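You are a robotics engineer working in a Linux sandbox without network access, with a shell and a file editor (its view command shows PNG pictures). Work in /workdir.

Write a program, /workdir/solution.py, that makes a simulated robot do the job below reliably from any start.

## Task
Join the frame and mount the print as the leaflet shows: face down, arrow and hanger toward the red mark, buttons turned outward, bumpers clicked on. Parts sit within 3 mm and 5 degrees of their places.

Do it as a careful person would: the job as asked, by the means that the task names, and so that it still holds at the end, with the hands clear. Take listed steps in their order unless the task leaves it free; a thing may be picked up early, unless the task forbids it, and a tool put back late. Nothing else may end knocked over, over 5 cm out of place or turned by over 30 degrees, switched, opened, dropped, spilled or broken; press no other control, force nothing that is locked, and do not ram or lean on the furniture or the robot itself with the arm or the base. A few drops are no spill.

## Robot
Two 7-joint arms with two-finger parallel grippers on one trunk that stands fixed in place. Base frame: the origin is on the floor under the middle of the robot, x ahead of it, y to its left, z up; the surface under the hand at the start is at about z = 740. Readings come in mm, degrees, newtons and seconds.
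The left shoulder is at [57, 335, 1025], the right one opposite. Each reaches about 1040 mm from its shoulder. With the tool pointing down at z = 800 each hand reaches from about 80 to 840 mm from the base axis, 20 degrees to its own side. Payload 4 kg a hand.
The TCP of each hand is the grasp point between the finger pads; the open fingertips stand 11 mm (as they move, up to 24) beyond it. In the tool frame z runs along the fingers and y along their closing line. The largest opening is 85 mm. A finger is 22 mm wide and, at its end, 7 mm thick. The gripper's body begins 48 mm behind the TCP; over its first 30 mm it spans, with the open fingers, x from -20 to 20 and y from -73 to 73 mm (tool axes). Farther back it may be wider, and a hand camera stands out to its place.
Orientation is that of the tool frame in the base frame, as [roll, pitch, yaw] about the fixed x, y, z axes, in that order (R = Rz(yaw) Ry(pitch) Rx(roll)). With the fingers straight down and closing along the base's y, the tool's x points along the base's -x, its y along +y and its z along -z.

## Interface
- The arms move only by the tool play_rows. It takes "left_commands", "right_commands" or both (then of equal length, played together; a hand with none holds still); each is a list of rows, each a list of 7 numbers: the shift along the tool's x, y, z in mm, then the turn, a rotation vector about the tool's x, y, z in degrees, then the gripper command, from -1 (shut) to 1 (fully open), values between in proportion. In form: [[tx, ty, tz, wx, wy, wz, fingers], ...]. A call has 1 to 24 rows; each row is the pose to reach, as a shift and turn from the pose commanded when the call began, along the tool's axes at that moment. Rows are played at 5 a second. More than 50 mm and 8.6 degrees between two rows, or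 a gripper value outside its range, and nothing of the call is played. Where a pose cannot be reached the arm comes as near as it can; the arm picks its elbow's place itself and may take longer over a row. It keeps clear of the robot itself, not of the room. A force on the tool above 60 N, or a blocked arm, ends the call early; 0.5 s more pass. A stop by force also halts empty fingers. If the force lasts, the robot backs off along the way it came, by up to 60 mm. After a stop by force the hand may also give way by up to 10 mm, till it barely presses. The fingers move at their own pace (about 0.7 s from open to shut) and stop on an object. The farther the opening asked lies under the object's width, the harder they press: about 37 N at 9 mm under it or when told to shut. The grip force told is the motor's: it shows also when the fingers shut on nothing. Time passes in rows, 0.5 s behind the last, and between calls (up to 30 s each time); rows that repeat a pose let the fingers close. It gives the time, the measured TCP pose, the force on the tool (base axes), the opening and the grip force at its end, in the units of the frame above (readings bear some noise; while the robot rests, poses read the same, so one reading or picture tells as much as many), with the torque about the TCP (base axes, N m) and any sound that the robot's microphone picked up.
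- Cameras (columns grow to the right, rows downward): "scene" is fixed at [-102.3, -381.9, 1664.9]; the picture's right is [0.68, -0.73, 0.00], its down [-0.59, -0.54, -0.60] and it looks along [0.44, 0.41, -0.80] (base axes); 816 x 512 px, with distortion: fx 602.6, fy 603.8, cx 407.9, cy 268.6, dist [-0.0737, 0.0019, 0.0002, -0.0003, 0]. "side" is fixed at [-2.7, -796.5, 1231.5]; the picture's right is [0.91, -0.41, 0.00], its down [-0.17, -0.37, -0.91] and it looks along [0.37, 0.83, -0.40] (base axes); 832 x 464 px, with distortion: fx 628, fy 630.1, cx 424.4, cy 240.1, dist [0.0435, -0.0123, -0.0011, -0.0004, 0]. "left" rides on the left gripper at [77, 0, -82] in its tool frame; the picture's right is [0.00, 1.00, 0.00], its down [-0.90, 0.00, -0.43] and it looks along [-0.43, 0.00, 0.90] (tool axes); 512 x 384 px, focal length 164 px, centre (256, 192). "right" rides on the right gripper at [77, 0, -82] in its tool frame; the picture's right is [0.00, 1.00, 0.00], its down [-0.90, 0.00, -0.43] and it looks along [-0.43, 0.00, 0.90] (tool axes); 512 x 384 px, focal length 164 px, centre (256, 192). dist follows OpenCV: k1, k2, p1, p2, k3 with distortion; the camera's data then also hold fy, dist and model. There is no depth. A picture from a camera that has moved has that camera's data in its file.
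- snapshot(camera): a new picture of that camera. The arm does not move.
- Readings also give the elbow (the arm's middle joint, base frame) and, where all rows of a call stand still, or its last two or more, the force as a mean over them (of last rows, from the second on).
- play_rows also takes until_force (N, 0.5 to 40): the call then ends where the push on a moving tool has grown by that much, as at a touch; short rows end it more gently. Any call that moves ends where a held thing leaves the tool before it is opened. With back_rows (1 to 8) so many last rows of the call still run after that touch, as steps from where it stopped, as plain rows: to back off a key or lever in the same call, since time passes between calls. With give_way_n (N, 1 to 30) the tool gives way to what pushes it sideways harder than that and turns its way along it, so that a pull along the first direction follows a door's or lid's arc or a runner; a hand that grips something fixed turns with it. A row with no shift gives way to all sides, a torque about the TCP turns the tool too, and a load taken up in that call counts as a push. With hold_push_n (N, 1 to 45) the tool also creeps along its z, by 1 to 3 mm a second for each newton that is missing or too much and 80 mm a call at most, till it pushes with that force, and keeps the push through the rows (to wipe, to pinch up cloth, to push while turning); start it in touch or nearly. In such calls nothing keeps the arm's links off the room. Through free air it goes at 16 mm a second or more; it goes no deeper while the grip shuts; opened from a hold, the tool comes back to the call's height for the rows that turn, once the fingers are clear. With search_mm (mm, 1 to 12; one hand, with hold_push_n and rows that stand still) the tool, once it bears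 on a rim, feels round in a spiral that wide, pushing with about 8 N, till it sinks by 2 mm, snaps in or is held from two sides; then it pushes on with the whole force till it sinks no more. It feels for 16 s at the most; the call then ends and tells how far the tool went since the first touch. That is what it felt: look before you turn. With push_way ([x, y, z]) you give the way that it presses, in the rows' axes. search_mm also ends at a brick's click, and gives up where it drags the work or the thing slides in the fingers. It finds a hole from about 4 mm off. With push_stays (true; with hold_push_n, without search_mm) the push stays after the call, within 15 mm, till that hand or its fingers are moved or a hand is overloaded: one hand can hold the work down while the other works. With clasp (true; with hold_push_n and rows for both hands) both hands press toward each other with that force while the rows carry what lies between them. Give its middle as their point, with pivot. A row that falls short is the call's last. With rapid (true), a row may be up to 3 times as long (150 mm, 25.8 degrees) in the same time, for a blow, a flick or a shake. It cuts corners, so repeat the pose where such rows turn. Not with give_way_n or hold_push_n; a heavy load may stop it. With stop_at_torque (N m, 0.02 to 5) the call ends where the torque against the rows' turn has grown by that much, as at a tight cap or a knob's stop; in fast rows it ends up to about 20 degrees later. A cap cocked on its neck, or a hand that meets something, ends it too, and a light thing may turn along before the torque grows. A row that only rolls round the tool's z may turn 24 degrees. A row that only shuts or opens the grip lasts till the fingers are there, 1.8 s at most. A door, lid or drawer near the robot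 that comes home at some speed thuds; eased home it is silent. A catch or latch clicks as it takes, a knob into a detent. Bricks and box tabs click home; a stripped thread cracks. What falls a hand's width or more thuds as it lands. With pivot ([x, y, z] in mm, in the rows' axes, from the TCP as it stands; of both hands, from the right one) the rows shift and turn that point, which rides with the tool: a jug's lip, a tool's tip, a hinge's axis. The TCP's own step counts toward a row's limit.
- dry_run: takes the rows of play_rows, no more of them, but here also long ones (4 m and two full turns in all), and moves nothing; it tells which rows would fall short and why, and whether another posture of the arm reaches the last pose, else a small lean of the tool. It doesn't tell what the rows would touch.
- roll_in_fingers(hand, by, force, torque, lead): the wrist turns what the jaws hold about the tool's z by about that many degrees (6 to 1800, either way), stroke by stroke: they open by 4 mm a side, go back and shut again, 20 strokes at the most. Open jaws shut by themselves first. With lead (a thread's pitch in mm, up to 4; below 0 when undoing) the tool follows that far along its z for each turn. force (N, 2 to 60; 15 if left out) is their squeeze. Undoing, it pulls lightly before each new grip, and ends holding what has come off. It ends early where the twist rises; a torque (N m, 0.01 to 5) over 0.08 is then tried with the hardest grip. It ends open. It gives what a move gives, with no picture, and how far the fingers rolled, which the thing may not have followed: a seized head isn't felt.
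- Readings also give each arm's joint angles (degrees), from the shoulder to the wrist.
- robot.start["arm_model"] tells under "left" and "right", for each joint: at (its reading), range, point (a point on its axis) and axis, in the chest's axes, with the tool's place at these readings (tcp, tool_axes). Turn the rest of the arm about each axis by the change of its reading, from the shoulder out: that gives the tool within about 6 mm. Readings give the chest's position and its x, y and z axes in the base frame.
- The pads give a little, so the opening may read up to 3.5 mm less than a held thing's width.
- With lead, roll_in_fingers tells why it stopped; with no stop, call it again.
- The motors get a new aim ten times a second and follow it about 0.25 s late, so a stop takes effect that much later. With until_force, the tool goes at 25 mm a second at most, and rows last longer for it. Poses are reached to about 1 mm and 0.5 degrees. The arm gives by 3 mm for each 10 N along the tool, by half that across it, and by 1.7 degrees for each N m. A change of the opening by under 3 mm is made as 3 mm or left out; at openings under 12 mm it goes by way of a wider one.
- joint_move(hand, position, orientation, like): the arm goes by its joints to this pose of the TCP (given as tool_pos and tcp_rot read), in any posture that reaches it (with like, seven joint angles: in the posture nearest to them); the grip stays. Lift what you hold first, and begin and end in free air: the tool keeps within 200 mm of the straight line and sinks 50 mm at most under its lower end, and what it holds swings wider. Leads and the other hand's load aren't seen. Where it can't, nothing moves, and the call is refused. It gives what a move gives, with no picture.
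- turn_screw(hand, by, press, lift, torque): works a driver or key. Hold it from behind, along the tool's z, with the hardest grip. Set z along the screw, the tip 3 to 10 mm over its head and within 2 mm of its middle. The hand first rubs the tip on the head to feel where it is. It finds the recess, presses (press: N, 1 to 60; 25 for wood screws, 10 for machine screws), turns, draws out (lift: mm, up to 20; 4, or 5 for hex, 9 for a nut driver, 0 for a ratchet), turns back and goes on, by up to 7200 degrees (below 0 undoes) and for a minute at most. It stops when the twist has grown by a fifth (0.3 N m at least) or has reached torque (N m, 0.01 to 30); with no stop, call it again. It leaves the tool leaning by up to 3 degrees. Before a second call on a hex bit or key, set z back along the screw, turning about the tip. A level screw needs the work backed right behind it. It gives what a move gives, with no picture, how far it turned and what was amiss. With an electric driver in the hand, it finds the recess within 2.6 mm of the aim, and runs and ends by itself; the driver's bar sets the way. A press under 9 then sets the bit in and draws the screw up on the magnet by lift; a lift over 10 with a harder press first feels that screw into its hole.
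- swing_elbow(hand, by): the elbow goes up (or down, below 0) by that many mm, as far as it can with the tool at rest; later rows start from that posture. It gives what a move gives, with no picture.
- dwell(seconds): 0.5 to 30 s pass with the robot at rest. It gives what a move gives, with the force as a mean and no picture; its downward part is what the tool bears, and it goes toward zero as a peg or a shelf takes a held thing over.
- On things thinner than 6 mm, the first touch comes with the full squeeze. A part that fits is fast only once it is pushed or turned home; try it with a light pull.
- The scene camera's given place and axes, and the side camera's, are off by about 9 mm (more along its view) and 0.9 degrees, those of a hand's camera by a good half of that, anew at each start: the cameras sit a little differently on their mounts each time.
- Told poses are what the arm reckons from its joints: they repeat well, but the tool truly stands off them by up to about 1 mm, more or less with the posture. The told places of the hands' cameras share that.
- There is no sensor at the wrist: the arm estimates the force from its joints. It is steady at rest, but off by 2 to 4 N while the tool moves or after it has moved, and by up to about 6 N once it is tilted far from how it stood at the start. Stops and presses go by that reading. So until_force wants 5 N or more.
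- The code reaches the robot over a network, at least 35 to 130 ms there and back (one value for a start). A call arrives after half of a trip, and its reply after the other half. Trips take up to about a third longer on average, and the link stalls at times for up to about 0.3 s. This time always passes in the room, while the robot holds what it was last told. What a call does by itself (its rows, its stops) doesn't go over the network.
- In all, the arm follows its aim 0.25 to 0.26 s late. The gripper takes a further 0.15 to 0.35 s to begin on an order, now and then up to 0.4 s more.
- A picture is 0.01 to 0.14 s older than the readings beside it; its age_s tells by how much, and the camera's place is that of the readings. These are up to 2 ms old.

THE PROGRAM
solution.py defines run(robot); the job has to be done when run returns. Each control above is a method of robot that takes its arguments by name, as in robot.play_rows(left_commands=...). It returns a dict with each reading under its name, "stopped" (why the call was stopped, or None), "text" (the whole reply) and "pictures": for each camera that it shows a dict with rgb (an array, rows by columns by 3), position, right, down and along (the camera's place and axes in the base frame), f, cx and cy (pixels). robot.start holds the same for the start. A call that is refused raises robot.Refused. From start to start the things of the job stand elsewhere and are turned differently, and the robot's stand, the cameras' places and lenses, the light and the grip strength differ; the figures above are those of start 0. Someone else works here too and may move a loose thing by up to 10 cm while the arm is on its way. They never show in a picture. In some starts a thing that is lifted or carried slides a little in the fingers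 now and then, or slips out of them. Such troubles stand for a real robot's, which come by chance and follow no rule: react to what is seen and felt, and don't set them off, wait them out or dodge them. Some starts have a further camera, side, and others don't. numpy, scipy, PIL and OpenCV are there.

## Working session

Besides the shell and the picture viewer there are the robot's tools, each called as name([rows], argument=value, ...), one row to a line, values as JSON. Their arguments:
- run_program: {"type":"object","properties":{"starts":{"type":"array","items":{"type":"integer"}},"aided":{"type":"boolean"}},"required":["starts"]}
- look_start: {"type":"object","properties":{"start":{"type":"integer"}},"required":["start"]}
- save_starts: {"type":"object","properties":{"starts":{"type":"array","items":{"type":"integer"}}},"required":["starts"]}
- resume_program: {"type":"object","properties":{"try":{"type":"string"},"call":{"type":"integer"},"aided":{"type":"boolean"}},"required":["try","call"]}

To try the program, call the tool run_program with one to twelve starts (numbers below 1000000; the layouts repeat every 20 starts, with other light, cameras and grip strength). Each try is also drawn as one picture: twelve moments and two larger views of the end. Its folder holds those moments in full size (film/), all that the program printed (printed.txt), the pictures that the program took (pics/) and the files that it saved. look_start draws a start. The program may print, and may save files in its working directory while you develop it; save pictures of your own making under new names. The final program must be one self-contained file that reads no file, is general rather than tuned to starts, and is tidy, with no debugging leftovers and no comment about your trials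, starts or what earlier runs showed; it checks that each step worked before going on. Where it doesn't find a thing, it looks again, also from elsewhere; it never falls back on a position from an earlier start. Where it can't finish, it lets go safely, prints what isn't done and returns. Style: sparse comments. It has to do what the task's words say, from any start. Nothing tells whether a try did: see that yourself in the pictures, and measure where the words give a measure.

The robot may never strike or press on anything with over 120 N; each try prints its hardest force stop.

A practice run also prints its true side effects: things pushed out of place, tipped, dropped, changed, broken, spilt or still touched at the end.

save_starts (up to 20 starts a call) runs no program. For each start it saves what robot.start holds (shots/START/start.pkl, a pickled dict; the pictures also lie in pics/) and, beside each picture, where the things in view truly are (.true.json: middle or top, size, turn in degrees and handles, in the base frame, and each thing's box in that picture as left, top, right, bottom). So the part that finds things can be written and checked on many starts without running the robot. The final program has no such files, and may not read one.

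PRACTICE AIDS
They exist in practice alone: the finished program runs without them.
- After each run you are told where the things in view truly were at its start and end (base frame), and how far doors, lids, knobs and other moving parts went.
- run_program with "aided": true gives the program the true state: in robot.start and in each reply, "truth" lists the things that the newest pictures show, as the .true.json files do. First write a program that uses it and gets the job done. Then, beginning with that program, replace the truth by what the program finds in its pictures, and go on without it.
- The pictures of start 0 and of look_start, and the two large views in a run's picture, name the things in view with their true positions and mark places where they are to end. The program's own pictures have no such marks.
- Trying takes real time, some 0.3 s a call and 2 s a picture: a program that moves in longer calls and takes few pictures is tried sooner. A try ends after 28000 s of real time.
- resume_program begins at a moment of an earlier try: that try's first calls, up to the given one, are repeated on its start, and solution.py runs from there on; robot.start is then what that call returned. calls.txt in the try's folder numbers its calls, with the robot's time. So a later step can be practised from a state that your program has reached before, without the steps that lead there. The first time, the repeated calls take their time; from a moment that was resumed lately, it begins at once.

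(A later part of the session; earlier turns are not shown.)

```bash
cd /workdir && wc -l src/*.py dev/*.py && cat src/a_head.py src/b_hand.py src/c_view.py
```

```text
    86 src/a_head.py
   144 src/b_hand.py
   144 src/c_view.py
   115 src/d_shapes.py
    55 src/d_sheet.py
   112 src/d_small.py
    28 src/d_space.py
   291 src/e_job.py
   198 src/f_keys.py
    88 src/g_sheets.py
    88 src/h_back.py
    19 src/y_run.py
    16 dev/all1.py
     5 dev/b1.py
     6 dev/b2.py
    51 dev/base0.py
    54 dev/hooks.py
     7 dev/k1.py
     6 dev/k2.py
    16 dev/m1.py
     5 dev/m2.py
     7 dev/m3.py
     0 dev/none.py
    29 dev/off.py
     7 dev/rk.py
    11 dev/s1.py
  1368 dev/sol.py
    11 dev/summ.py
     7 dev/t1.py
    11 dev/t2.py
    14 dev/t3.py
    17 dev/t4.py
    14 dev/t5.py
    36 dev/tb1.py
    75 dev/vis0.py
    24 dev/vw.py
  3165 total
"""Joins a picture frame face down in its jig and mounts the print. Units: mm, degrees, N."""
from collections import namedtuple
from contextlib import suppress
from functools import cache, cached_property, partial

import cv2
import numpy as np
from scipy import ndimage
from scipy.optimize import least_squares
from scipy.spatial.transform import Rotation

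TABLE = 740.0
BOARD = TABLE + 12
FLOOR = BOARD + 10
BRACKET = BOARD + 18
TOP = FLOOR + 19
LIP = FLOOR + 5
LONG, SHORT = 119.0, 94.0
BITE = 14.0
DOWN = np.diag([-1.0, 1.0, -1.0])
POSTURE = [-20, 15, -35, 90, 10, 80, 90]
SLACK = np.array([1.2, 1.2, 1.2, 0.4, 0.4, 0.4])


class Trouble(Exception):
    """A step cannot be finished."""


class Upset(Trouble):
    """A move was stopped, or the held thing has left the fingers."""


def turn(v):
    return Rotation.from_rotvec(v, degrees=True).as_matrix()


def rotvec(R):
    return Rotation.from_matrix(R).as_rotvec(degrees=True)


def rz(a):
    c, s = np.cos(np.radians(a)), np.sin(np.radians(a))
    return np.array([[c, -s, 0], [s, c, 0], [0, 0, 1.0]])


def wrap(a, period=360.0):
    return (a + period / 2) % period - period / 2


def axes(pose):
    """A pose is x, y, z, the yaw of the upright tool, and its lean about the base's x and y."""
    return turn([pose[4], pose[5], 0]) @ rz(pose[3]) @ DOWN


def angles(R, near):
    """The yaw and lean of these tool axes, with the yaw next to near."""
    hinge = np.cross([0, 0, -1.0], R[:, 2])
    size = np.linalg.norm(hinge)
    lean = hinge / max(size, 1e-9) * np.degrees(np.arctan2(size, -R[2, 2]))
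    return near + wrap(rotvec(turn(lean).T @ R @ DOWN)[2] - near), lean[:2]


def placed(points, at):
    return np.asarray(points, float) @ rz(at[3]).T + at[:3]


def local(points, at):
    return (np.asarray(points, float) - at[:3]) @ rz(at[3])


def beside(at, x, y, z, yaw=0.0):
    return np.r_[placed([x, y, z], at), at[3] + yaw]


def box(xs, ys, zs):
    return np.array([[x, y, z] for z in zs for x in xs for y in ys], float)


def tip(gap):
    """How far the fingertips stand beyond the TCP at this opening."""
    return 23.8 - 57.15 * (1 - np.sqrt(1 - ((gap / 2 - 4.8) / 57.15) ** 2))


def apart(a, b):
    return np.linalg.norm(np.subtract(a[:2], b[:2]))



class Hand:
    """One arm. want is the pose last asked for, aim the commanded pose as far as it is known, pose the measured one."""

    def __init__(self, robot, name):
        self.robot, self.name, self.side = robot, name, 1 if name == "left" else -1
        model = robot.start["arm_model"][name]
        joints = np.array(model["point"])
        self.shoulder = robot.start["chest position"] + joints[1]
        self.wrist = np.linalg.norm(model["tcp"] - joints[5])
        self.reach = np.linalg.norm(joints[3] - joints[1]) + np.linalg.norm(joints[5] - joints[3]) - 30
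        self.mount, self.datum, self.aim = np.zeros(6), np.zeros(3), np.zeros(6)
        self.heard, self.lost = "", False
        self.read(robot.start)
        self.aim, self.want = self.pose.copy(), self.pose.copy()
        self.opening = min(self.gap, 85.0)

    def read(self, reply):
        R = Rotation.from_euler("xyz", reply[self.name + "_tcp_rot"], degrees=True).as_matrix()
        self.pose = np.r_[reply[self.name + "_tool_pos"] - self.datum, *angles(R, self.aim[3])]
        self.gap = reply[self.name + "_finger_gap"]
        self.force = np.array(reply[self.name + "_wrist_force"])
        self.heard += "".join(line for line in reply["text"].splitlines() if line.startswith("heard"))

    def rebase(self, by):
        self.datum += by
        for pose in self.want, self.aim, self.pose:
            pose[:3] -= by

    def margin(self, point, lean=(0, 0)):
        """How far the tool at this point is from the ends of the arm's reach."""
        span = np.linalg.norm(point[:3] + self.wrist * turn([*lean[:2], 0])[:, 2] - self.shoulder)
        return min(self.reach - span, span - 275)

    def nearest(self, point, lean=(0, 0)):
        point = np.array(point[:3], float)
        out = np.r_[(point - self.shoulder)[:2], 0] / apart(point, self.shoulder)
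        return min((point + d * out for d in range(-300, 301, 5) if self.margin(point + d * out, lean) >= 0),
                   key=lambda p: apart(p, point), default=point)

    def twist(self, yaw):
        """How far this yaw is from the middle of the wrist's range; 150 can be reached."""
        return abs(yaw - 135 * self.side)

    def yaws(self, yaw, period):
        """The equal yaws that the wrist can take, nearest to the present one first."""
        first = self.want[3] + wrap(yaw - self.want[3], period)
        return sorted((a for a in first + period * np.arange(-6, 7) if self.twist(a) <= 150), key=lambda a: abs(a - self.want[3]))

    def rows(self, poses):
        R, grip = axes(self.aim), float(np.clip(2 * self.opening / 85 - 1, -1, 1))
        return [[*map(float, R.T @ (q[:3] - self.aim[:3])), *map(float, rotvec(R.T @ axes(q))), grip] for q in poses]

    def play(self, poses, bears=False, **how):
        """Goes through the poses; tells whether a touch that was asked for ended it."""
        while len(poses):
            part, poses = np.array(poses[:20]), poses[20:]
            reply = self.robot.play_rows(**{self.name + "_commands": self.rows(part)}, **how)
            far = np.abs(part[-1] - self.aim).max() > 12
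            self.aim = part[-1].copy()
            self.read(reply)
            why, off = reply["stopped"] or "", self.pose - self.aim
            if why or "hold_push_n" in how:
                self.aim = self.pose.copy()
                self.want[:3] = self.pose[:3]
            elif not bears and not how and (far or np.abs(off).max() > 3):
                self.aim += off - 0.7 * np.clip(off, -SLACK, SLACK)
            self.lost = "left the tool" in why
            if "as was asked" in why and not self.lost:
                return True
            if why:
                self.want = self.pose.copy()
                raise Upset(f"the {self.name} hand was stopped: {why}")
            if np.abs(self.aim - part[-1]).max() > 10:
                break
        return False

    def go(self, to=None, yaw=None, lean=None, step=40, rate=8, hold=0, **how):
        if to is not None:
            self.want[:3] = to[:3]
        if yaw is not None:
            self.want[3] = yaw
        if lean is not None:
            self.want[4:] = lean
        for _ in range(3):
            way = self.want - self.aim
            n = max(1, int(np.ceil(max(np.linalg.norm(way[:3]) / step, (abs(way[3]) + np.linalg.norm(way[4:])) / rate))))
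            touched = self.play([self.aim + way * min(k / n, 1) for k in range(1, n + hold + 1)], **how)
            if how or np.abs(self.pose - self.want).max() < 4:
                return touched
        raise Trouble(f"the {self.name} hand cannot reach where it was sent")

    def unfold(self):
        """Goes to its side of the board, in a posture that leaves the wrist its whole range."""
        self.want = np.array([420, 430 * self.side, 1070, 90 * self.side, 0, 0], float)
        euler = Rotation.from_matrix(axes(self.want)).as_euler("xyz", degrees=True)
        reply = self.robot.joint_move(hand=self.name, position=(self.want[:3] + self.datum).tolist(), orientation=euler.tolist(), like=POSTURE)
        self.aim = self.want.copy()
        self.read(reply)
        self.aim = self.pose.copy()

    def height(self, z, **how):
        return self.go([*self.want[:2], z], **how)

    def shift(self, by, **how):
        return self.go(self.want[:3] + by, **how)

    def carry(self, grip, place, tilt=(0, 0), **how):
        """Brings the held thing, which lies at grip from the upright tool, to a place; tilt is about the place's x and y."""
        yaw = self.want[3] + wrap(place[3] - grip[3] - self.want[3])
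        lean = rz(place[3])[:, :2] @ tilt
        return self.go(place[:3] - turn(lean) @ rz(yaw) @ grip[:3], yaw, lean[:2], **how)

    def bring(self, point, to, R, **how):
        """Turns the tool to the axes R and takes a point, given in its axes, to a place."""
        return self.go(to[:3] - R @ point, *angles(R, self.want[3]), **how)

    def stay(self, rows=1, **how):
        return self.play([self.aim] * rows, bears=True, **how)

    def grip(self, opening):
        self.opening = opening
        self.stay()
        return self.gap

    def settle(self, to, yaw=None, within=0.6, tries=3):
        """Goes there and corrects the sideways error that the readings show."""
        self.go(to, yaw)
        for _ in range(tries):
            if apart(self.pose, to) <= within:
                break
            self.shift(np.r_[0.8 * (np.asarray(to[:2]) - self.pose[:2]), 0])

    def let_go(self):
        """Sets down whatever it may hold where it is, and rises."""
        if self.opening == 0 and self.gap > 0.5 and not self.lost:
            self.height(TABLE + 25, step=4, until_force=8)
        self.grip(min(max(self.gap + 14, 26), 85))
        self.height(max(self.want[2] + 30, 850))

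    def look(self):
        self.read(self.robot.dwell(seconds=0.5))
        return View(self.robot.snapshot(camera=self.name)["pictures"][self.name], self)

class View:
    """A picture of a hand's camera, with its place corrected by the camera's mount."""

    def __init__(self, picture, hand):
        self.rgb = picture["rgb"].astype(np.float32)
        self.f, self.centre = picture["f"], np.array([picture["cx"], picture["cy"]]) - 0.5
        self.told = picture["position"] - hand.datum, np.c_[picture["right"], picture["down"], picture["along"]]
        self.pose, self.gap = hand.pose.copy(), hand.gap
        self.pose[:3] = self.told[0] - axes(self.pose) @ [77, 0, -82]
        self.remount(hand.mount)
        self.mask_fingers(3 if hand.mount.any() else 8)

    def remount(self, mount):
        self.eye = self.told[0] + self.told[1] @ mount[:3]
        self.frame = self.told[1] @ turn(mount[3:])

    def mask_fingers(self, m):
        t, g = tip(self.gap), self.gap / 2
        parts = [box((-20, 14 + m), (-40, 40), (-52 + m, -70))]
        for k in 1, -1:
            xs = -11 - m, 11 + m
            parts.append(np.r_[box(xs, (k * (g - m), k * (g + 8 + m)), [t + m]), box(xs, (k * (g - m), k * (g + 16 + m)), [t - 40])])
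            parts.append(np.r_[box((-17 - m, 17 + m), (k * (g - m), k * (g + 28)), [t - 36]), box((-22, 22), (k * (8 - m), k * 80), [-62])])
        self.free = np.float32(~self.cover([self.pose[:3] + part @ axes(self.pose).T for part in parts]))
        self.free[345:] = 0

    @cached_property
    def soft(self):
        return cv2.GaussianBlur(self.rgb, (0, 0), 0.7)

    def cover(self, bodies):
        """The pixels that these convex bodies fill."""
        mask = np.zeros(self.rgb.shape[:2], np.uint8)
        for body in bodies:
            corners = np.round(16 * np.clip(self.pix(body), -2e4, 2e4)).astype(np.int32)
            cv2.fillConvexPoly(mask, cv2.convexHull(corners), 1, shift=4)
        return mask > 0

    def pix(self, points):
        d = (np.asarray(points, float) - self.eye) @ self.frame
        return self.centre + self.f * d[..., :2] / np.maximum(d[..., 2:], 1e-3)

    def ground(self, uv, z):
        ray = np.append((uv - self.centre) / self.f, 1) @ self.frame.T
        return self.eye + ray * (z - self.eye[2]) / ray[2]

    def plan(self, image, at, half, res):
        """The picture laid on the level plane through at; the first index runs along its x."""
        xs, ys = (np.arange(-h, h + res / 2, res) for h in half)
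        grid = np.stack([*np.meshgrid(xs, ys, indexing="ij"), np.zeros((len(xs), len(ys)))], -1)
        uv = self.pix(placed(grid, at))
        return sample(image, uv), sample(self.free, uv) > 0.99, grid

    def colour(self, point):
        return np.median(self.plan(self.rgb, np.r_[point[:3], 0], (2, 2), 0.5)[0], (0, 1))

    def edges(self, lines, image, reach, least):
        """Finds where the image falls off to the right of each line. Gives line, column, row, and the probes' count."""
        found, probes = [np.zeros((0, 3))], 0
        ks = np.arange(-reach - 2, reach + 2.01, 0.5)
        for i, (a, b) in enumerate(self.pix(lines)):
            length = np.linalg.norm(b - a)
            if not 3 < length < 3000:
                continue
            e = (b - a) / length
            n = np.array([-e[1], e[0]])
            mid = a + np.linspace(1.5, length - 1.5, int((length - 3) / 2) + 1)[:, None] * e
            uv = mid[:, None] + ks[:, None] * n
            seen = sample(self.free, uv).min(1) > 0.99
            fall = -2 * ndimage.gaussian_filter1d(sum(sample(image, uv + w * e) for w in (-0.7, 0, 0.7)) / 3, 1.2, order=1)
            j = 4 + fall[:, 4:-4].argmax(1)
            before, peak, after = (fall[np.arange(len(j)), j + d] for d in (-1, 0, 1))
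            d = ks[j] + 0.25 * (before - after) / np.minimum(before - 2 * peak + after, -1e-6)
            good = seen & (peak > least) & (peak >= before) & (peak >= after)
            found.append(np.c_[np.full(len(j), i), mid + d[:, None] * n][good])
            probes += seen.sum()
        return np.concatenate(found), probes

    def misfit(self, lines, found):
        uv = self.pix(lines)[found[:, 0].astype(int)]
        e, q = uv[:, 1] - uv[:, 0], found[:, 1:] - uv[:, 0]
        return (e[:, 0] * q[:, 1] - e[:, 1] * q[:, 0]) / np.linalg.norm(e, axis=1)


def sample(image, uv):
    uv = np.clip(uv, -9, 9999).astype(np.float32)
    return cv2.remap(image, uv[..., 0], uv[..., 1], cv2.INTER_LINEAR)


def pale(view):
    return view.rgb.min(2)


def blue(view):
    return view.rgb[..., 2] - (view.rgb[..., 0] + view.rgb[..., 1]) / 2


def ruddy(view):
    return view.rgb @ np.float32([1, -1.55, 0.55])


def dark(view):
    return -view.rgb.max(2)


def tints(view, blur=0.8):
    """Log brightness, and the logs of red over green and of green over blue."""
    r, g, b = np.log(cv2.GaussianBlur(view.rgb, (0, 0), blur) + 6).transpose(2, 0, 1)
    return np.dstack([g, r - g, g - b])


def loop(n, first=0):
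    return first + np.c_[np.arange(n), np.roll(np.arange(n), -1)]


def hull(view, points):
    order = cv2.convexHull(view.pix(points).astype(np.float32), returnPoints=False, clockwise=True)[:, 0]
    return np.c_[order, np.roll(order, -1)]


def fit(views, shape, guess, spread, feature, reaches, pairs=hull, least=3.0):
    """Fits shape(x) to the edges in the views. Gives x and the share of the outline that was found."""
    guess, spread = np.array(guess, float), np.array(spread, float)
    x, loose = guess.copy(), spread > 0
    images = [feature(v) for v in views]
    for reach in reaches:
        points = shape(x)
        links = [pairs(v, points) if callable(pairs) else pairs for v in views]
        found, probes = zip(*[v.edges(points[k], im, reach, least) for v, k, im in zip(views, links, images)])
        soft = max(0.35, reach / 5)

        def errors(y):
            x[loose] = y
            points = shape(x)
            return np.concatenate([v.misfit(points[k], f) for v, k, f in zip(views, links, found)])

        def cost(y):
            e = errors(y)
            return np.r_[np.sign(e) * soft * np.sqrt(np.log1p((e / soft) ** 2)), 0.6 * (y - guess[loose]) / spread[loose]]

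        e = errors(least_squares(cost, x[loose], max_nfev=40, x_scale=spread[loose]).x)
    return x, np.sum(np.abs(e) < 0.9) / max(sum(probes), 12)
```

```bash
cd /workdir && cat src/d_small.py src/d_space.py src/f_keys.py
```

```text
def bowtie(length, end, neck):
    return np.array([[length, end, 0], [0, neck, 0], [-length, end, 0], [-length, -end, 0], [0, -neck, 0], [length, -end, 0]]) / 2


SOCKET = bowtie(18.4, 11.5, 6.5)
KEY = np.r_[bowtie(18, 11, 6) + [0, 0, 13], bowtie(18, 11, 6)]
WINGS = np.array([[0, 1, 4, 5, 6, 7, 10, 11], [1, 2, 3, 4, 7, 8, 9, 10]])
DISC = np.array([6.9 * rz(a)[:, 0] + [0, 0, 10.5] for a in range(0, 360, 45)])


def wings(view, points):
    """The outline of a key: what each wing shows beyond the other."""
    uv = view.pix(points).astype(np.float32)
    return np.array([link for own, other in (WINGS, WINGS[::-1]) for link in own[hull(view, points[own])]
                     if cv2.pointPolygonTest(cv2.convexHull(uv[other]), tuple(map(float, uv[link].mean(0))), True) < -0.2])


def colourless(rgb, around, light):
    """Tells what is grey, and lighter or darker than the ground around."""
    if light:
        return (rgb.min(-1) > 1.3 * around.min(-1) + 10) & (rgb.min(-1) > 0.72 * rgb.max(-1))
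    colour, ground = rgb - rgb.mean(-1, keepdims=True), around - around.mean(-1, keepdims=True)
    left = (colour * ground).sum(-1) / ((ground ** 2).sum(-1) + 4)
    shade = rgb.max(-1) / (around.max(-1) + 1)
    return (shade < 0.93) & (shade + 0.45 * left < 1.03) & (left < 0.6)


def specks(view, light):
    """The pixels of small grey spots, each with the share of even ground round it."""
    at = np.r_[view.eye[:2], FLOOR, 0]
    rgb, seen, grid = view.plan(view.soft, at, (230, 230), 1)
    spot = colourless(rgb, cv2.medianBlur(rgb.astype(np.uint8), 45).astype(np.float32), light) & seen
    count, labels, stats, _ = cv2.connectedComponentsWithStats(cv2.morphologyEx(spot.astype(np.uint8), cv2.MORPH_OPEN, np.ones((4, 4))))
    border = ndimage.binary_dilation(~seen, iterations=2)
    for k in range(1, count):
        if 60 < stats[k, 4] < 900 and stats[k, 2:4].max() < 45 and not border[labels == k].any():
            away = cv2.distanceTransform(np.uint8(labels != k), cv2.DIST_L2, 3)
            ring = rgb[(away > 4) & (away < 8) & seen]
            tint = ring / (ring.sum(1, keepdims=True) + 1)
            even = (np.abs(tint - np.median(tint, 0)).sum(1) < 0.1) & ~colourless(ring, np.median(ring, 0), light)
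            yield view.pix(at[:3] + grid[labels == k].mean(0)), even.mean()


def fit_key(view, foot):
    return fit([view], lambda x: placed(KEY, x), foot, [3, 3, 0, 15], dark, (4, 2.5, 2), wings, 2.0)


def fit_bumper(view, foot):
    return fit([view], lambda x: placed(DISC, x), foot, [3, 3, 0, 0], pale, (5, 3, 2))


# A way to lie: the outline from above and its height, the extent along x and y, the period in yaw, the fingertips' height.
Lie = namedtuple("Lie", "outline level length width period tips")
Kind = namedtuple("Kind", "name light refit lies")
KEYS = Kind("key", False, fit_key, (
    Lie(lambda x, y: (abs(x) < 9) & (abs(y) < 3 + 0.28 * abs(x)), 13, 18, 11, 180, 6.5),
    Lie(lambda x, y: (abs(x) < 6.5) & (abs(y) < 9), 11, 13, 18, 180, 4),
    Lie(lambda x, y: (abs(x) < 6.5) & (abs(y) < 5.5), 18, 13, 11, 180, 6.5)))
BUMPERS = Kind("bumper", True, fit_bumper, (
    Lie(lambda x, y: np.hypot(x, y) < 6.3, 11, 0, 14, 15, 2),
    Lie(lambda x, y: abs(np.hypot(x, y) - 4.7) < 2.3, 11, 0, 14, 15, 2),
    Lie(lambda x, y: (abs(x) < 5.5) & (abs(y) < np.minimum(6.7, 9.5 + 0.9 * x)), 8, 11, 14, 360, 3)))


def likeness(view, point):
    """How near each pixel's colour is to that at a point; shade counts less than hue."""
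    off = view.rgb - view.colour(point)
    return 20 / (20 + np.linalg.norm(off - 0.7 * off.mean(2, keepdims=True), axis=2))


def match_lie(view, foot, kind):
    """Tells from straight above how a small part lies: the match's score, the part's foot and the lie."""
    def crisp(image):
        return cv2.GaussianBlur(image, (0, 0), 2) - cv2.GaussianBlur(image, (0, 0), 6)

    image, tries = pale(view) if kind.light else likeness(view, foot + [0, 0, 11]), []
    for lie in kind.lies:
        model = crisp(np.float32(lie.outline(*np.mgrid[-48:49, -48:49] / 4)))
        for yaw in range(0, lie.period, 4):
            at = np.r_[foot[:3], yaw]
            scores = cv2.matchTemplate(crisp(view.plan(image, at + [0, 0, lie.level, 0], (21, 21), 0.25)[0]), model, cv2.TM_CCOEFF_NORMED)
            x, y = np.array(np.unravel_index(scores.argmax(), scores.shape)) / 4 - 9
            tries.append((scores.max(), beside(at, x, y, 0), lie))
    return max(tries, key=lambda t: t[0])


BLADE = np.array([[9, 3.4, 0], [-6.9, 4.1, 0], [-6.9, -4.1, 0], [9, -3.4, 0]])
BUTTONS = (54, -40, 0), (0, -79, -90), (-54, -40, 180), (-54, 40, 180), (0, 79, 90), (54, 40, 0)
STUDS = (-38, -68), (-38, 68)


def brass(view):
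    return view.rgb[..., 1] - view.rgb[..., 2]


def fit_button(view, shut):
    """The button's pivot and the way its blade points, from the place that it has when turned outward."""
    tries = [fit([view], lambda x: placed(BLADE, x), shut - [0, 0, 0, a], [2, 2, 0, 15], brass, (5, 3, 2), loop(4)[:3], 4.0) for a in (0, 30, 60, 90)]
    return max(tries, key=lambda t: t[1])


def find_stud(view, guess):
    """The middle of the stud's grey top, or None."""
    rgb, _, grid = view.plan(view.rgb, guess, (7, 7), 0.25)
    grey = cv2.GaussianBlur(rgb[..., 2] - 0.5 * rgb[..., 0], (0, 0), 2)
    low, high = np.median(grey), grey.max()
    spot = grey > (low + high) / 2
    if high - low < 15 or not 4 < spot.sum() / 16 < 25:
        return None
    return np.r_[placed(grid[spot].mean(0), guess), guess[3]]




def lattice(xs, ys, zs):
    return box(*(np.linspace(a, b, int((b - a) / 5) + 2) for a, b in (xs, ys, zs)))


@cache
def gripper(gap):
    """Points that fill the hand and its camera, in the tool's axes."""
    t, g = tip(gap), gap / 2
    half = np.concatenate([lattice((-11, 11), (g, g + 7.5), (t - 12, t)), lattice((-11, 11), (g, g + 13), (t - 36, t - 12)),
                           lattice((-18, 18), (g, g + 28), (-48, t - 36)), lattice((-20, 20), (0, 64 + gap / 9), (-78, -48)),
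                           lattice((30, 100), (0, 24), (-125, -68)), lattice((-64, -30), (0, 20), (-125, -83)),
                           lattice((30, 90), (0, 48), (-168, -135))])
    barrel = [[r * np.cos(a), r * np.sin(a), z] for a in np.arange(0, 6.28, 0.13)
              for r, z in ((39, -78), (39, -100), (42, -125), (50, -150), (50, -180), (55, -220), (60, -260), (60, -300))]
    return np.concatenate([half, half * [1, -1, 1], barrel])


def clearance(pose, points, blocks):
    """The least distance of the hand from upright blocks: (place of the top's middle, half length, half width)."""
    points = pose[:3] + points @ axes(pose).T
    least = np.inf
    for top, *half in blocks:
        p = local(points, top)
        out = np.c_[np.abs(p[:, :2]) - half, p[:, 2]]
        least = min(least, (np.linalg.norm(np.maximum(out, 0), axis=1) + np.minimum(out.max(1), 0)).min())
    return least

    def small_parts(self, view, kind):
        """The feet of what may be loose parts of this kind, each with a score."""
        out = []
        for uv, even in specks(view, kind.light):
            for level in TOP, self.stack, FLOOR, BOARD, TABLE:
                foot = view.ground(uv, level + (10 if kind.light else 7))
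                foot[2] = level
                if self.ground(foot) == level:
                    x, y, _ = local(foot, self.jig)
                    bracket = level == FLOOR and abs(x) > 55 and abs(y) > 80 and kind.light
                    if even > 0.4 and -290 < x < 160 and not bracket and all(apart(foot, p) > 9 for p in self.passed):
                        out.append((even, foot))
                    break
        return out

    def examine(self, spot, kind):
        """Looks straight down on a spot; gives the foot and the lie of the part there, or None."""
        self.use(self.reaching(np.r_[spot[:2], 830])).opening = 30
        view = self.look_down(spot)
        feet = [foot for _, foot in self.small_parts(view, kind) if apart(foot, spot) < 18] if view else []
        score, foot, lie = max((match_lie(view, foot, kind) for foot in feet), key=lambda t: t[0], default=(0, None, None))
        log('examined', spot, score, foot, lie and kind.lies.index(lie))
        return (foot, lie) if score > 0.55 else None

    def find_part(self, kind, hand):
        """Looks where the last part was left, and then round the jig; the parts in this hand's reach come first."""
        spots = [(-20, -70, 905, 0), (-20, 70, 905, 0), (0, 0, 905, 90 * hand.side), (0, 70, 905, 270), (0, -90, 905, 90), (-90, 0, 905, 0),
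                 (60, 0, 905, 180), (0, -250, 905, 90), (-60, 280, 960, 0), (20, 280, 960, 180), (-60, -280, 905, 0)]
        last, self.last = self.last, None
        if last is not None:
            found = self.examine(last, kind)
            if found:
                return found
            x, y, _ = local(last[:3], self.jig)
            spots.insert(0, (min(x, 20), y, 930, 90 * hand.side))
        for least in 0.85, 0.4:
            tried = []
            for spot in spots:
                self.use(hand if hand.margin(self.at(*spot)) > -60 else self.reaching(self.at(*spot)))
                parts = self.small_parts(self.visit(*spot), kind)
                log('specks', [np.r_[f, e] for e, f in parts])
                for even, foot in sorted(parts, key=lambda p: -p[0] - (hand.margin(p[1] + [0, 0, 50]) > 20)):
                    if even > least and all(apart(foot, p) > 8 for p in tried):
                        tried.append(foot)
                        found = self.examine(foot, kind)
                        if found:
                            return found
        raise Trouble(f"a {kind.name} was not found")

    def plan_pinch(self, hand, foot, tips, sides, pitches):
        """The cost, pose and opening for fingertips over a foot; sides are (yaw, width, length, cost). Skew and lean find room."""
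        plans = [(cost + abs(skew) / 24 + abs(pitch - pitches[0]) / 20 + 2 * bool(skew or pitch - pitches[0]) + hand.twist(yaw) / 200,
                  yaw + skew, pitch, width, width + 8 + length * abs(np.sin(np.radians(skew))))
                 for side, width, length, cost in sides for yaw in hand.yaws(side, 360)
                 for skew in ((0, 12, -12, 24, -24) if length else (0,)) for pitch in pitches if hand.twist(yaw + skew) <= 150]
        best = np.inf, None, None
        for cost, yaw, pitch, width, opening in sorted(plans):
            pose = np.r_[0, 0, 0, yaw, rz(yaw)[:2, 1] * pitch]
            pose[:3] = foot[:3] + [0, 0, max(tips, 0.9 + 11 * abs(np.sin(np.radians(pitch))))] - tip(width) * axes(pose)[:, 2]
            if cost < best[0] and hand.margin(pose, pose[4:]) > 0:
                room = self.room(pose, opening)
                best = min(best, (cost + 4 * max(3 - room, 0) + 0.5 * max(6 - room, 0), pose, opening), key=lambda t: t[0])
        return best

    def pinch(self, foot, pose, opening, refit):
        """Lifts a small part, after a last look if it stands upright; gives the place of its foot from the tool, or None."""
        hand = self.hand
        hand.opening = opening
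        self.travel(pose + [0, 0, 55, 0, 0, 0])
        self.last = foot
        if refit:
            seen, share = refit(hand.look(), foot)
            log('pinch', pose, opening, 'seen', seen, seen - foot, share)
            if share < 0.4 or apart(seen, foot) > 5:
                return None
            foot, pose = seen, pose + np.r_[seen - foot, 0, 0]
        hand.settle(pose[:3] + [0, 0, 20], pose[3])
        held = not hand.height(pose[2], step=4, until_force=7) and 9 < hand.grip(0) < 21
        grip = np.r_[local(foot[:3], hand.pose), 0] * [1, 0, 1, 0]
        log('grip', grip, hand.gap)
        if not held:
            hand.grip(opening)
        hand.height(max(pose[2] + 25, 828))
        return grip if held else None

    def put_down(self, pitch=None):
        """Stands the held part inside the frame, with the tool at its present lean or at a new one."""
        hand, spot = self.hand, self.at(-15, 0, self.stack)
        if pitch is None:
            pitch = hand.want[4:] @ rz(hand.want[3])[:2, 1]
        sides = [(a, hand.gap, 0, abs(wrap(a - hand.want[3])) / 180 - hand.margin(spot + [0, 0, 20, 0], rz(a)[:2, 1] * pitch) / 100)
                 for a in self.jig[3] + np.arange(0, 360, 45)]
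        _, pose, _ = self.plan_pinch(hand, spot, 0, sides, [pitch])
        self.travel(pose + [0, 0, 18, 0, 0, 0])
        hand.height(pose[2] - 3, step=2, until_force=6)
        hand.grip(hand.gap + 10)
        hand.height(828)
        self.last = spot

    def fetch(self, kind, hand):
        """Lifts a part upright and square with this hand. One that cannot be taken so is first set right inside the frame."""
        for _ in range(12):
            foot, lie = self.find_part(kind, hand)
            upright, plans = lie is kind.lies[0], []
            along = [(foot[3] + a, lie.width, lie.length, 0) for a in range(0, 360, min(lie.period, 180))]
            across = [(foot[3] + a, lie.length, lie.width, 2.5) for a in (90, 270) if lie.length]
            for h in self.left, self.right:
                cost, *plan = self.plan_pinch(h, foot, lie.tips, along + across, (0, 12, -12, 22, -22))
                plans.append((cost + 5 * (h is not hand) + 10 * (not upright), h, *plan, None))
                if not upright:
                    cost, *plan = self.plan_pinch(h, foot, lie.tips, [(foot[3] + a, lie.width, 0, 0) for a in range(0, 360, lie.period)], [-25])
                    plans.append((cost + 2 * (h is not hand), h, *plan, 50))
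            cost, taker, pose, opening, tumble = min(plans, key=lambda p: p[0])
            log('plan', cost, taker.name, pose, opening, tumble)
            if pose is None:
                self.passed.append(foot)
                continue
            self.use(taker)
            grip = self.pinch(foot, pose, opening, kind.refit if upright else None)
            if grip is None:
                continue
            square = not pose[4:].any() and abs(wrap(pose[3] - foot[3], lie.period)) < 1 and hand.gap < lie.width + 1.5
            if upright and taker is hand and square:
                return grip
            self.put_down(tumble)
        raise Trouble(f"a {kind.name} could not be picked up")

    def drop_try(self):
        self.last = self.hand.pose[:3] + tip(0) * axes(self.hand.pose)[:, 2]
        self.hand.let_go()

    def insert_key(self, grip, socket):
        """Dips one corner in, slides it into the socket's corner and stands the key up; tells whether it sank."""
        hand = self.hand
        socket[3] = hand.yaws(socket[3], 180)[0]
        self.travel(np.r_[beside(socket, 10 - grip[0], 0, 24 - grip[2]), 0, 0])
        seen, share = fit([hand.look()], lambda x: placed(SOCKET, x), socket, [2, 2, 0, 0], lambda v: -v.rgb[..., 0], (4, 2, 2), loop(6))
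        log('socket', seen - socket, share)
        if share < 0.5:
            return False
        socket[:2] = seen[:2]
        way = max(np.array(CORNERS) * [0.6, 0.8], key=lambda w: hand.margin(socket + [0, 0, 30, 0], rz(socket[3])[:, :2] @ [-12 * w[1], 12 * w[0]]))

        def put(along, z, tilt, **how):
            hand.carry(grip, beside(socket, *(along * way), z), (-tilt * way[1], tilt * way[0]), **how)
        put(-2.8, 6, 12)
        put(-2.8, -2.3, 12, step=2, bears=True)
        put(2.8, -2.3, 12, step=1.5, bears=True)
        put(2.2, -3.5, 0, rate=2, bears=True)
        put(0.3, -7.5, 0, step=2, bears=True)
        log('sunk', hand.pose[2] + grip[2] - TOP, hand.force)
        return hand.pose[2] + grip[2] < TOP - 4

    def key_home(self, socket):
        """Presses down a key that stands in the socket; tells whether one is in it and flush."""
        hand = self.use(self.reaching(socket + [0, 0, 50, 0]))
        hand.opening = 30
        r, _, b = self.look_down(socket).colour(socket)
        log('socket colour', b / r)
        if b < 0.62 * r:
            return False
        self.travel(np.r_[socket[:2], 828, hand.yaws(socket[3], 180)[0], 0, 0])
        rise = self.feel(socket, TOP)
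        for force, more in (40, 0), (45, 0), (45, 2):
            if rise > 10.5:
                break
            self.press(force, more)
            rise = self.feel(socket, TOP)
            if rise < 1:
                break
        hand.height(828)
        return rise < 2

    def set_key(self, socket):
        hand = self.reaching(socket + [0, 0, 50, 0])
        for _ in range(6):
            try:
                if not self.insert_key(self.fetch(KEYS, hand), socket):
                    hand.height(828)
                    self.put_down()
                    continue
                hand.grip(hand.gap + 10)
                self.last = socket
            except Upset:
                self.drop_try()
            if apart(self.last, socket) < 25 and self.key_home(socket):
                self.passed.append(socket)
                self.last = None
                return
        raise Trouble("a key did not go into its socket")

    def join_frame(self):
        self.use(self.right)
        self.sight_jig()
        self.passed = []
        for socket in sorted((self.at(81.1 * i, 106.1 * j, TOP, -45 * i * j) for i, j in CORNERS), key=self.right.margin):
            self.set_key(socket)
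```

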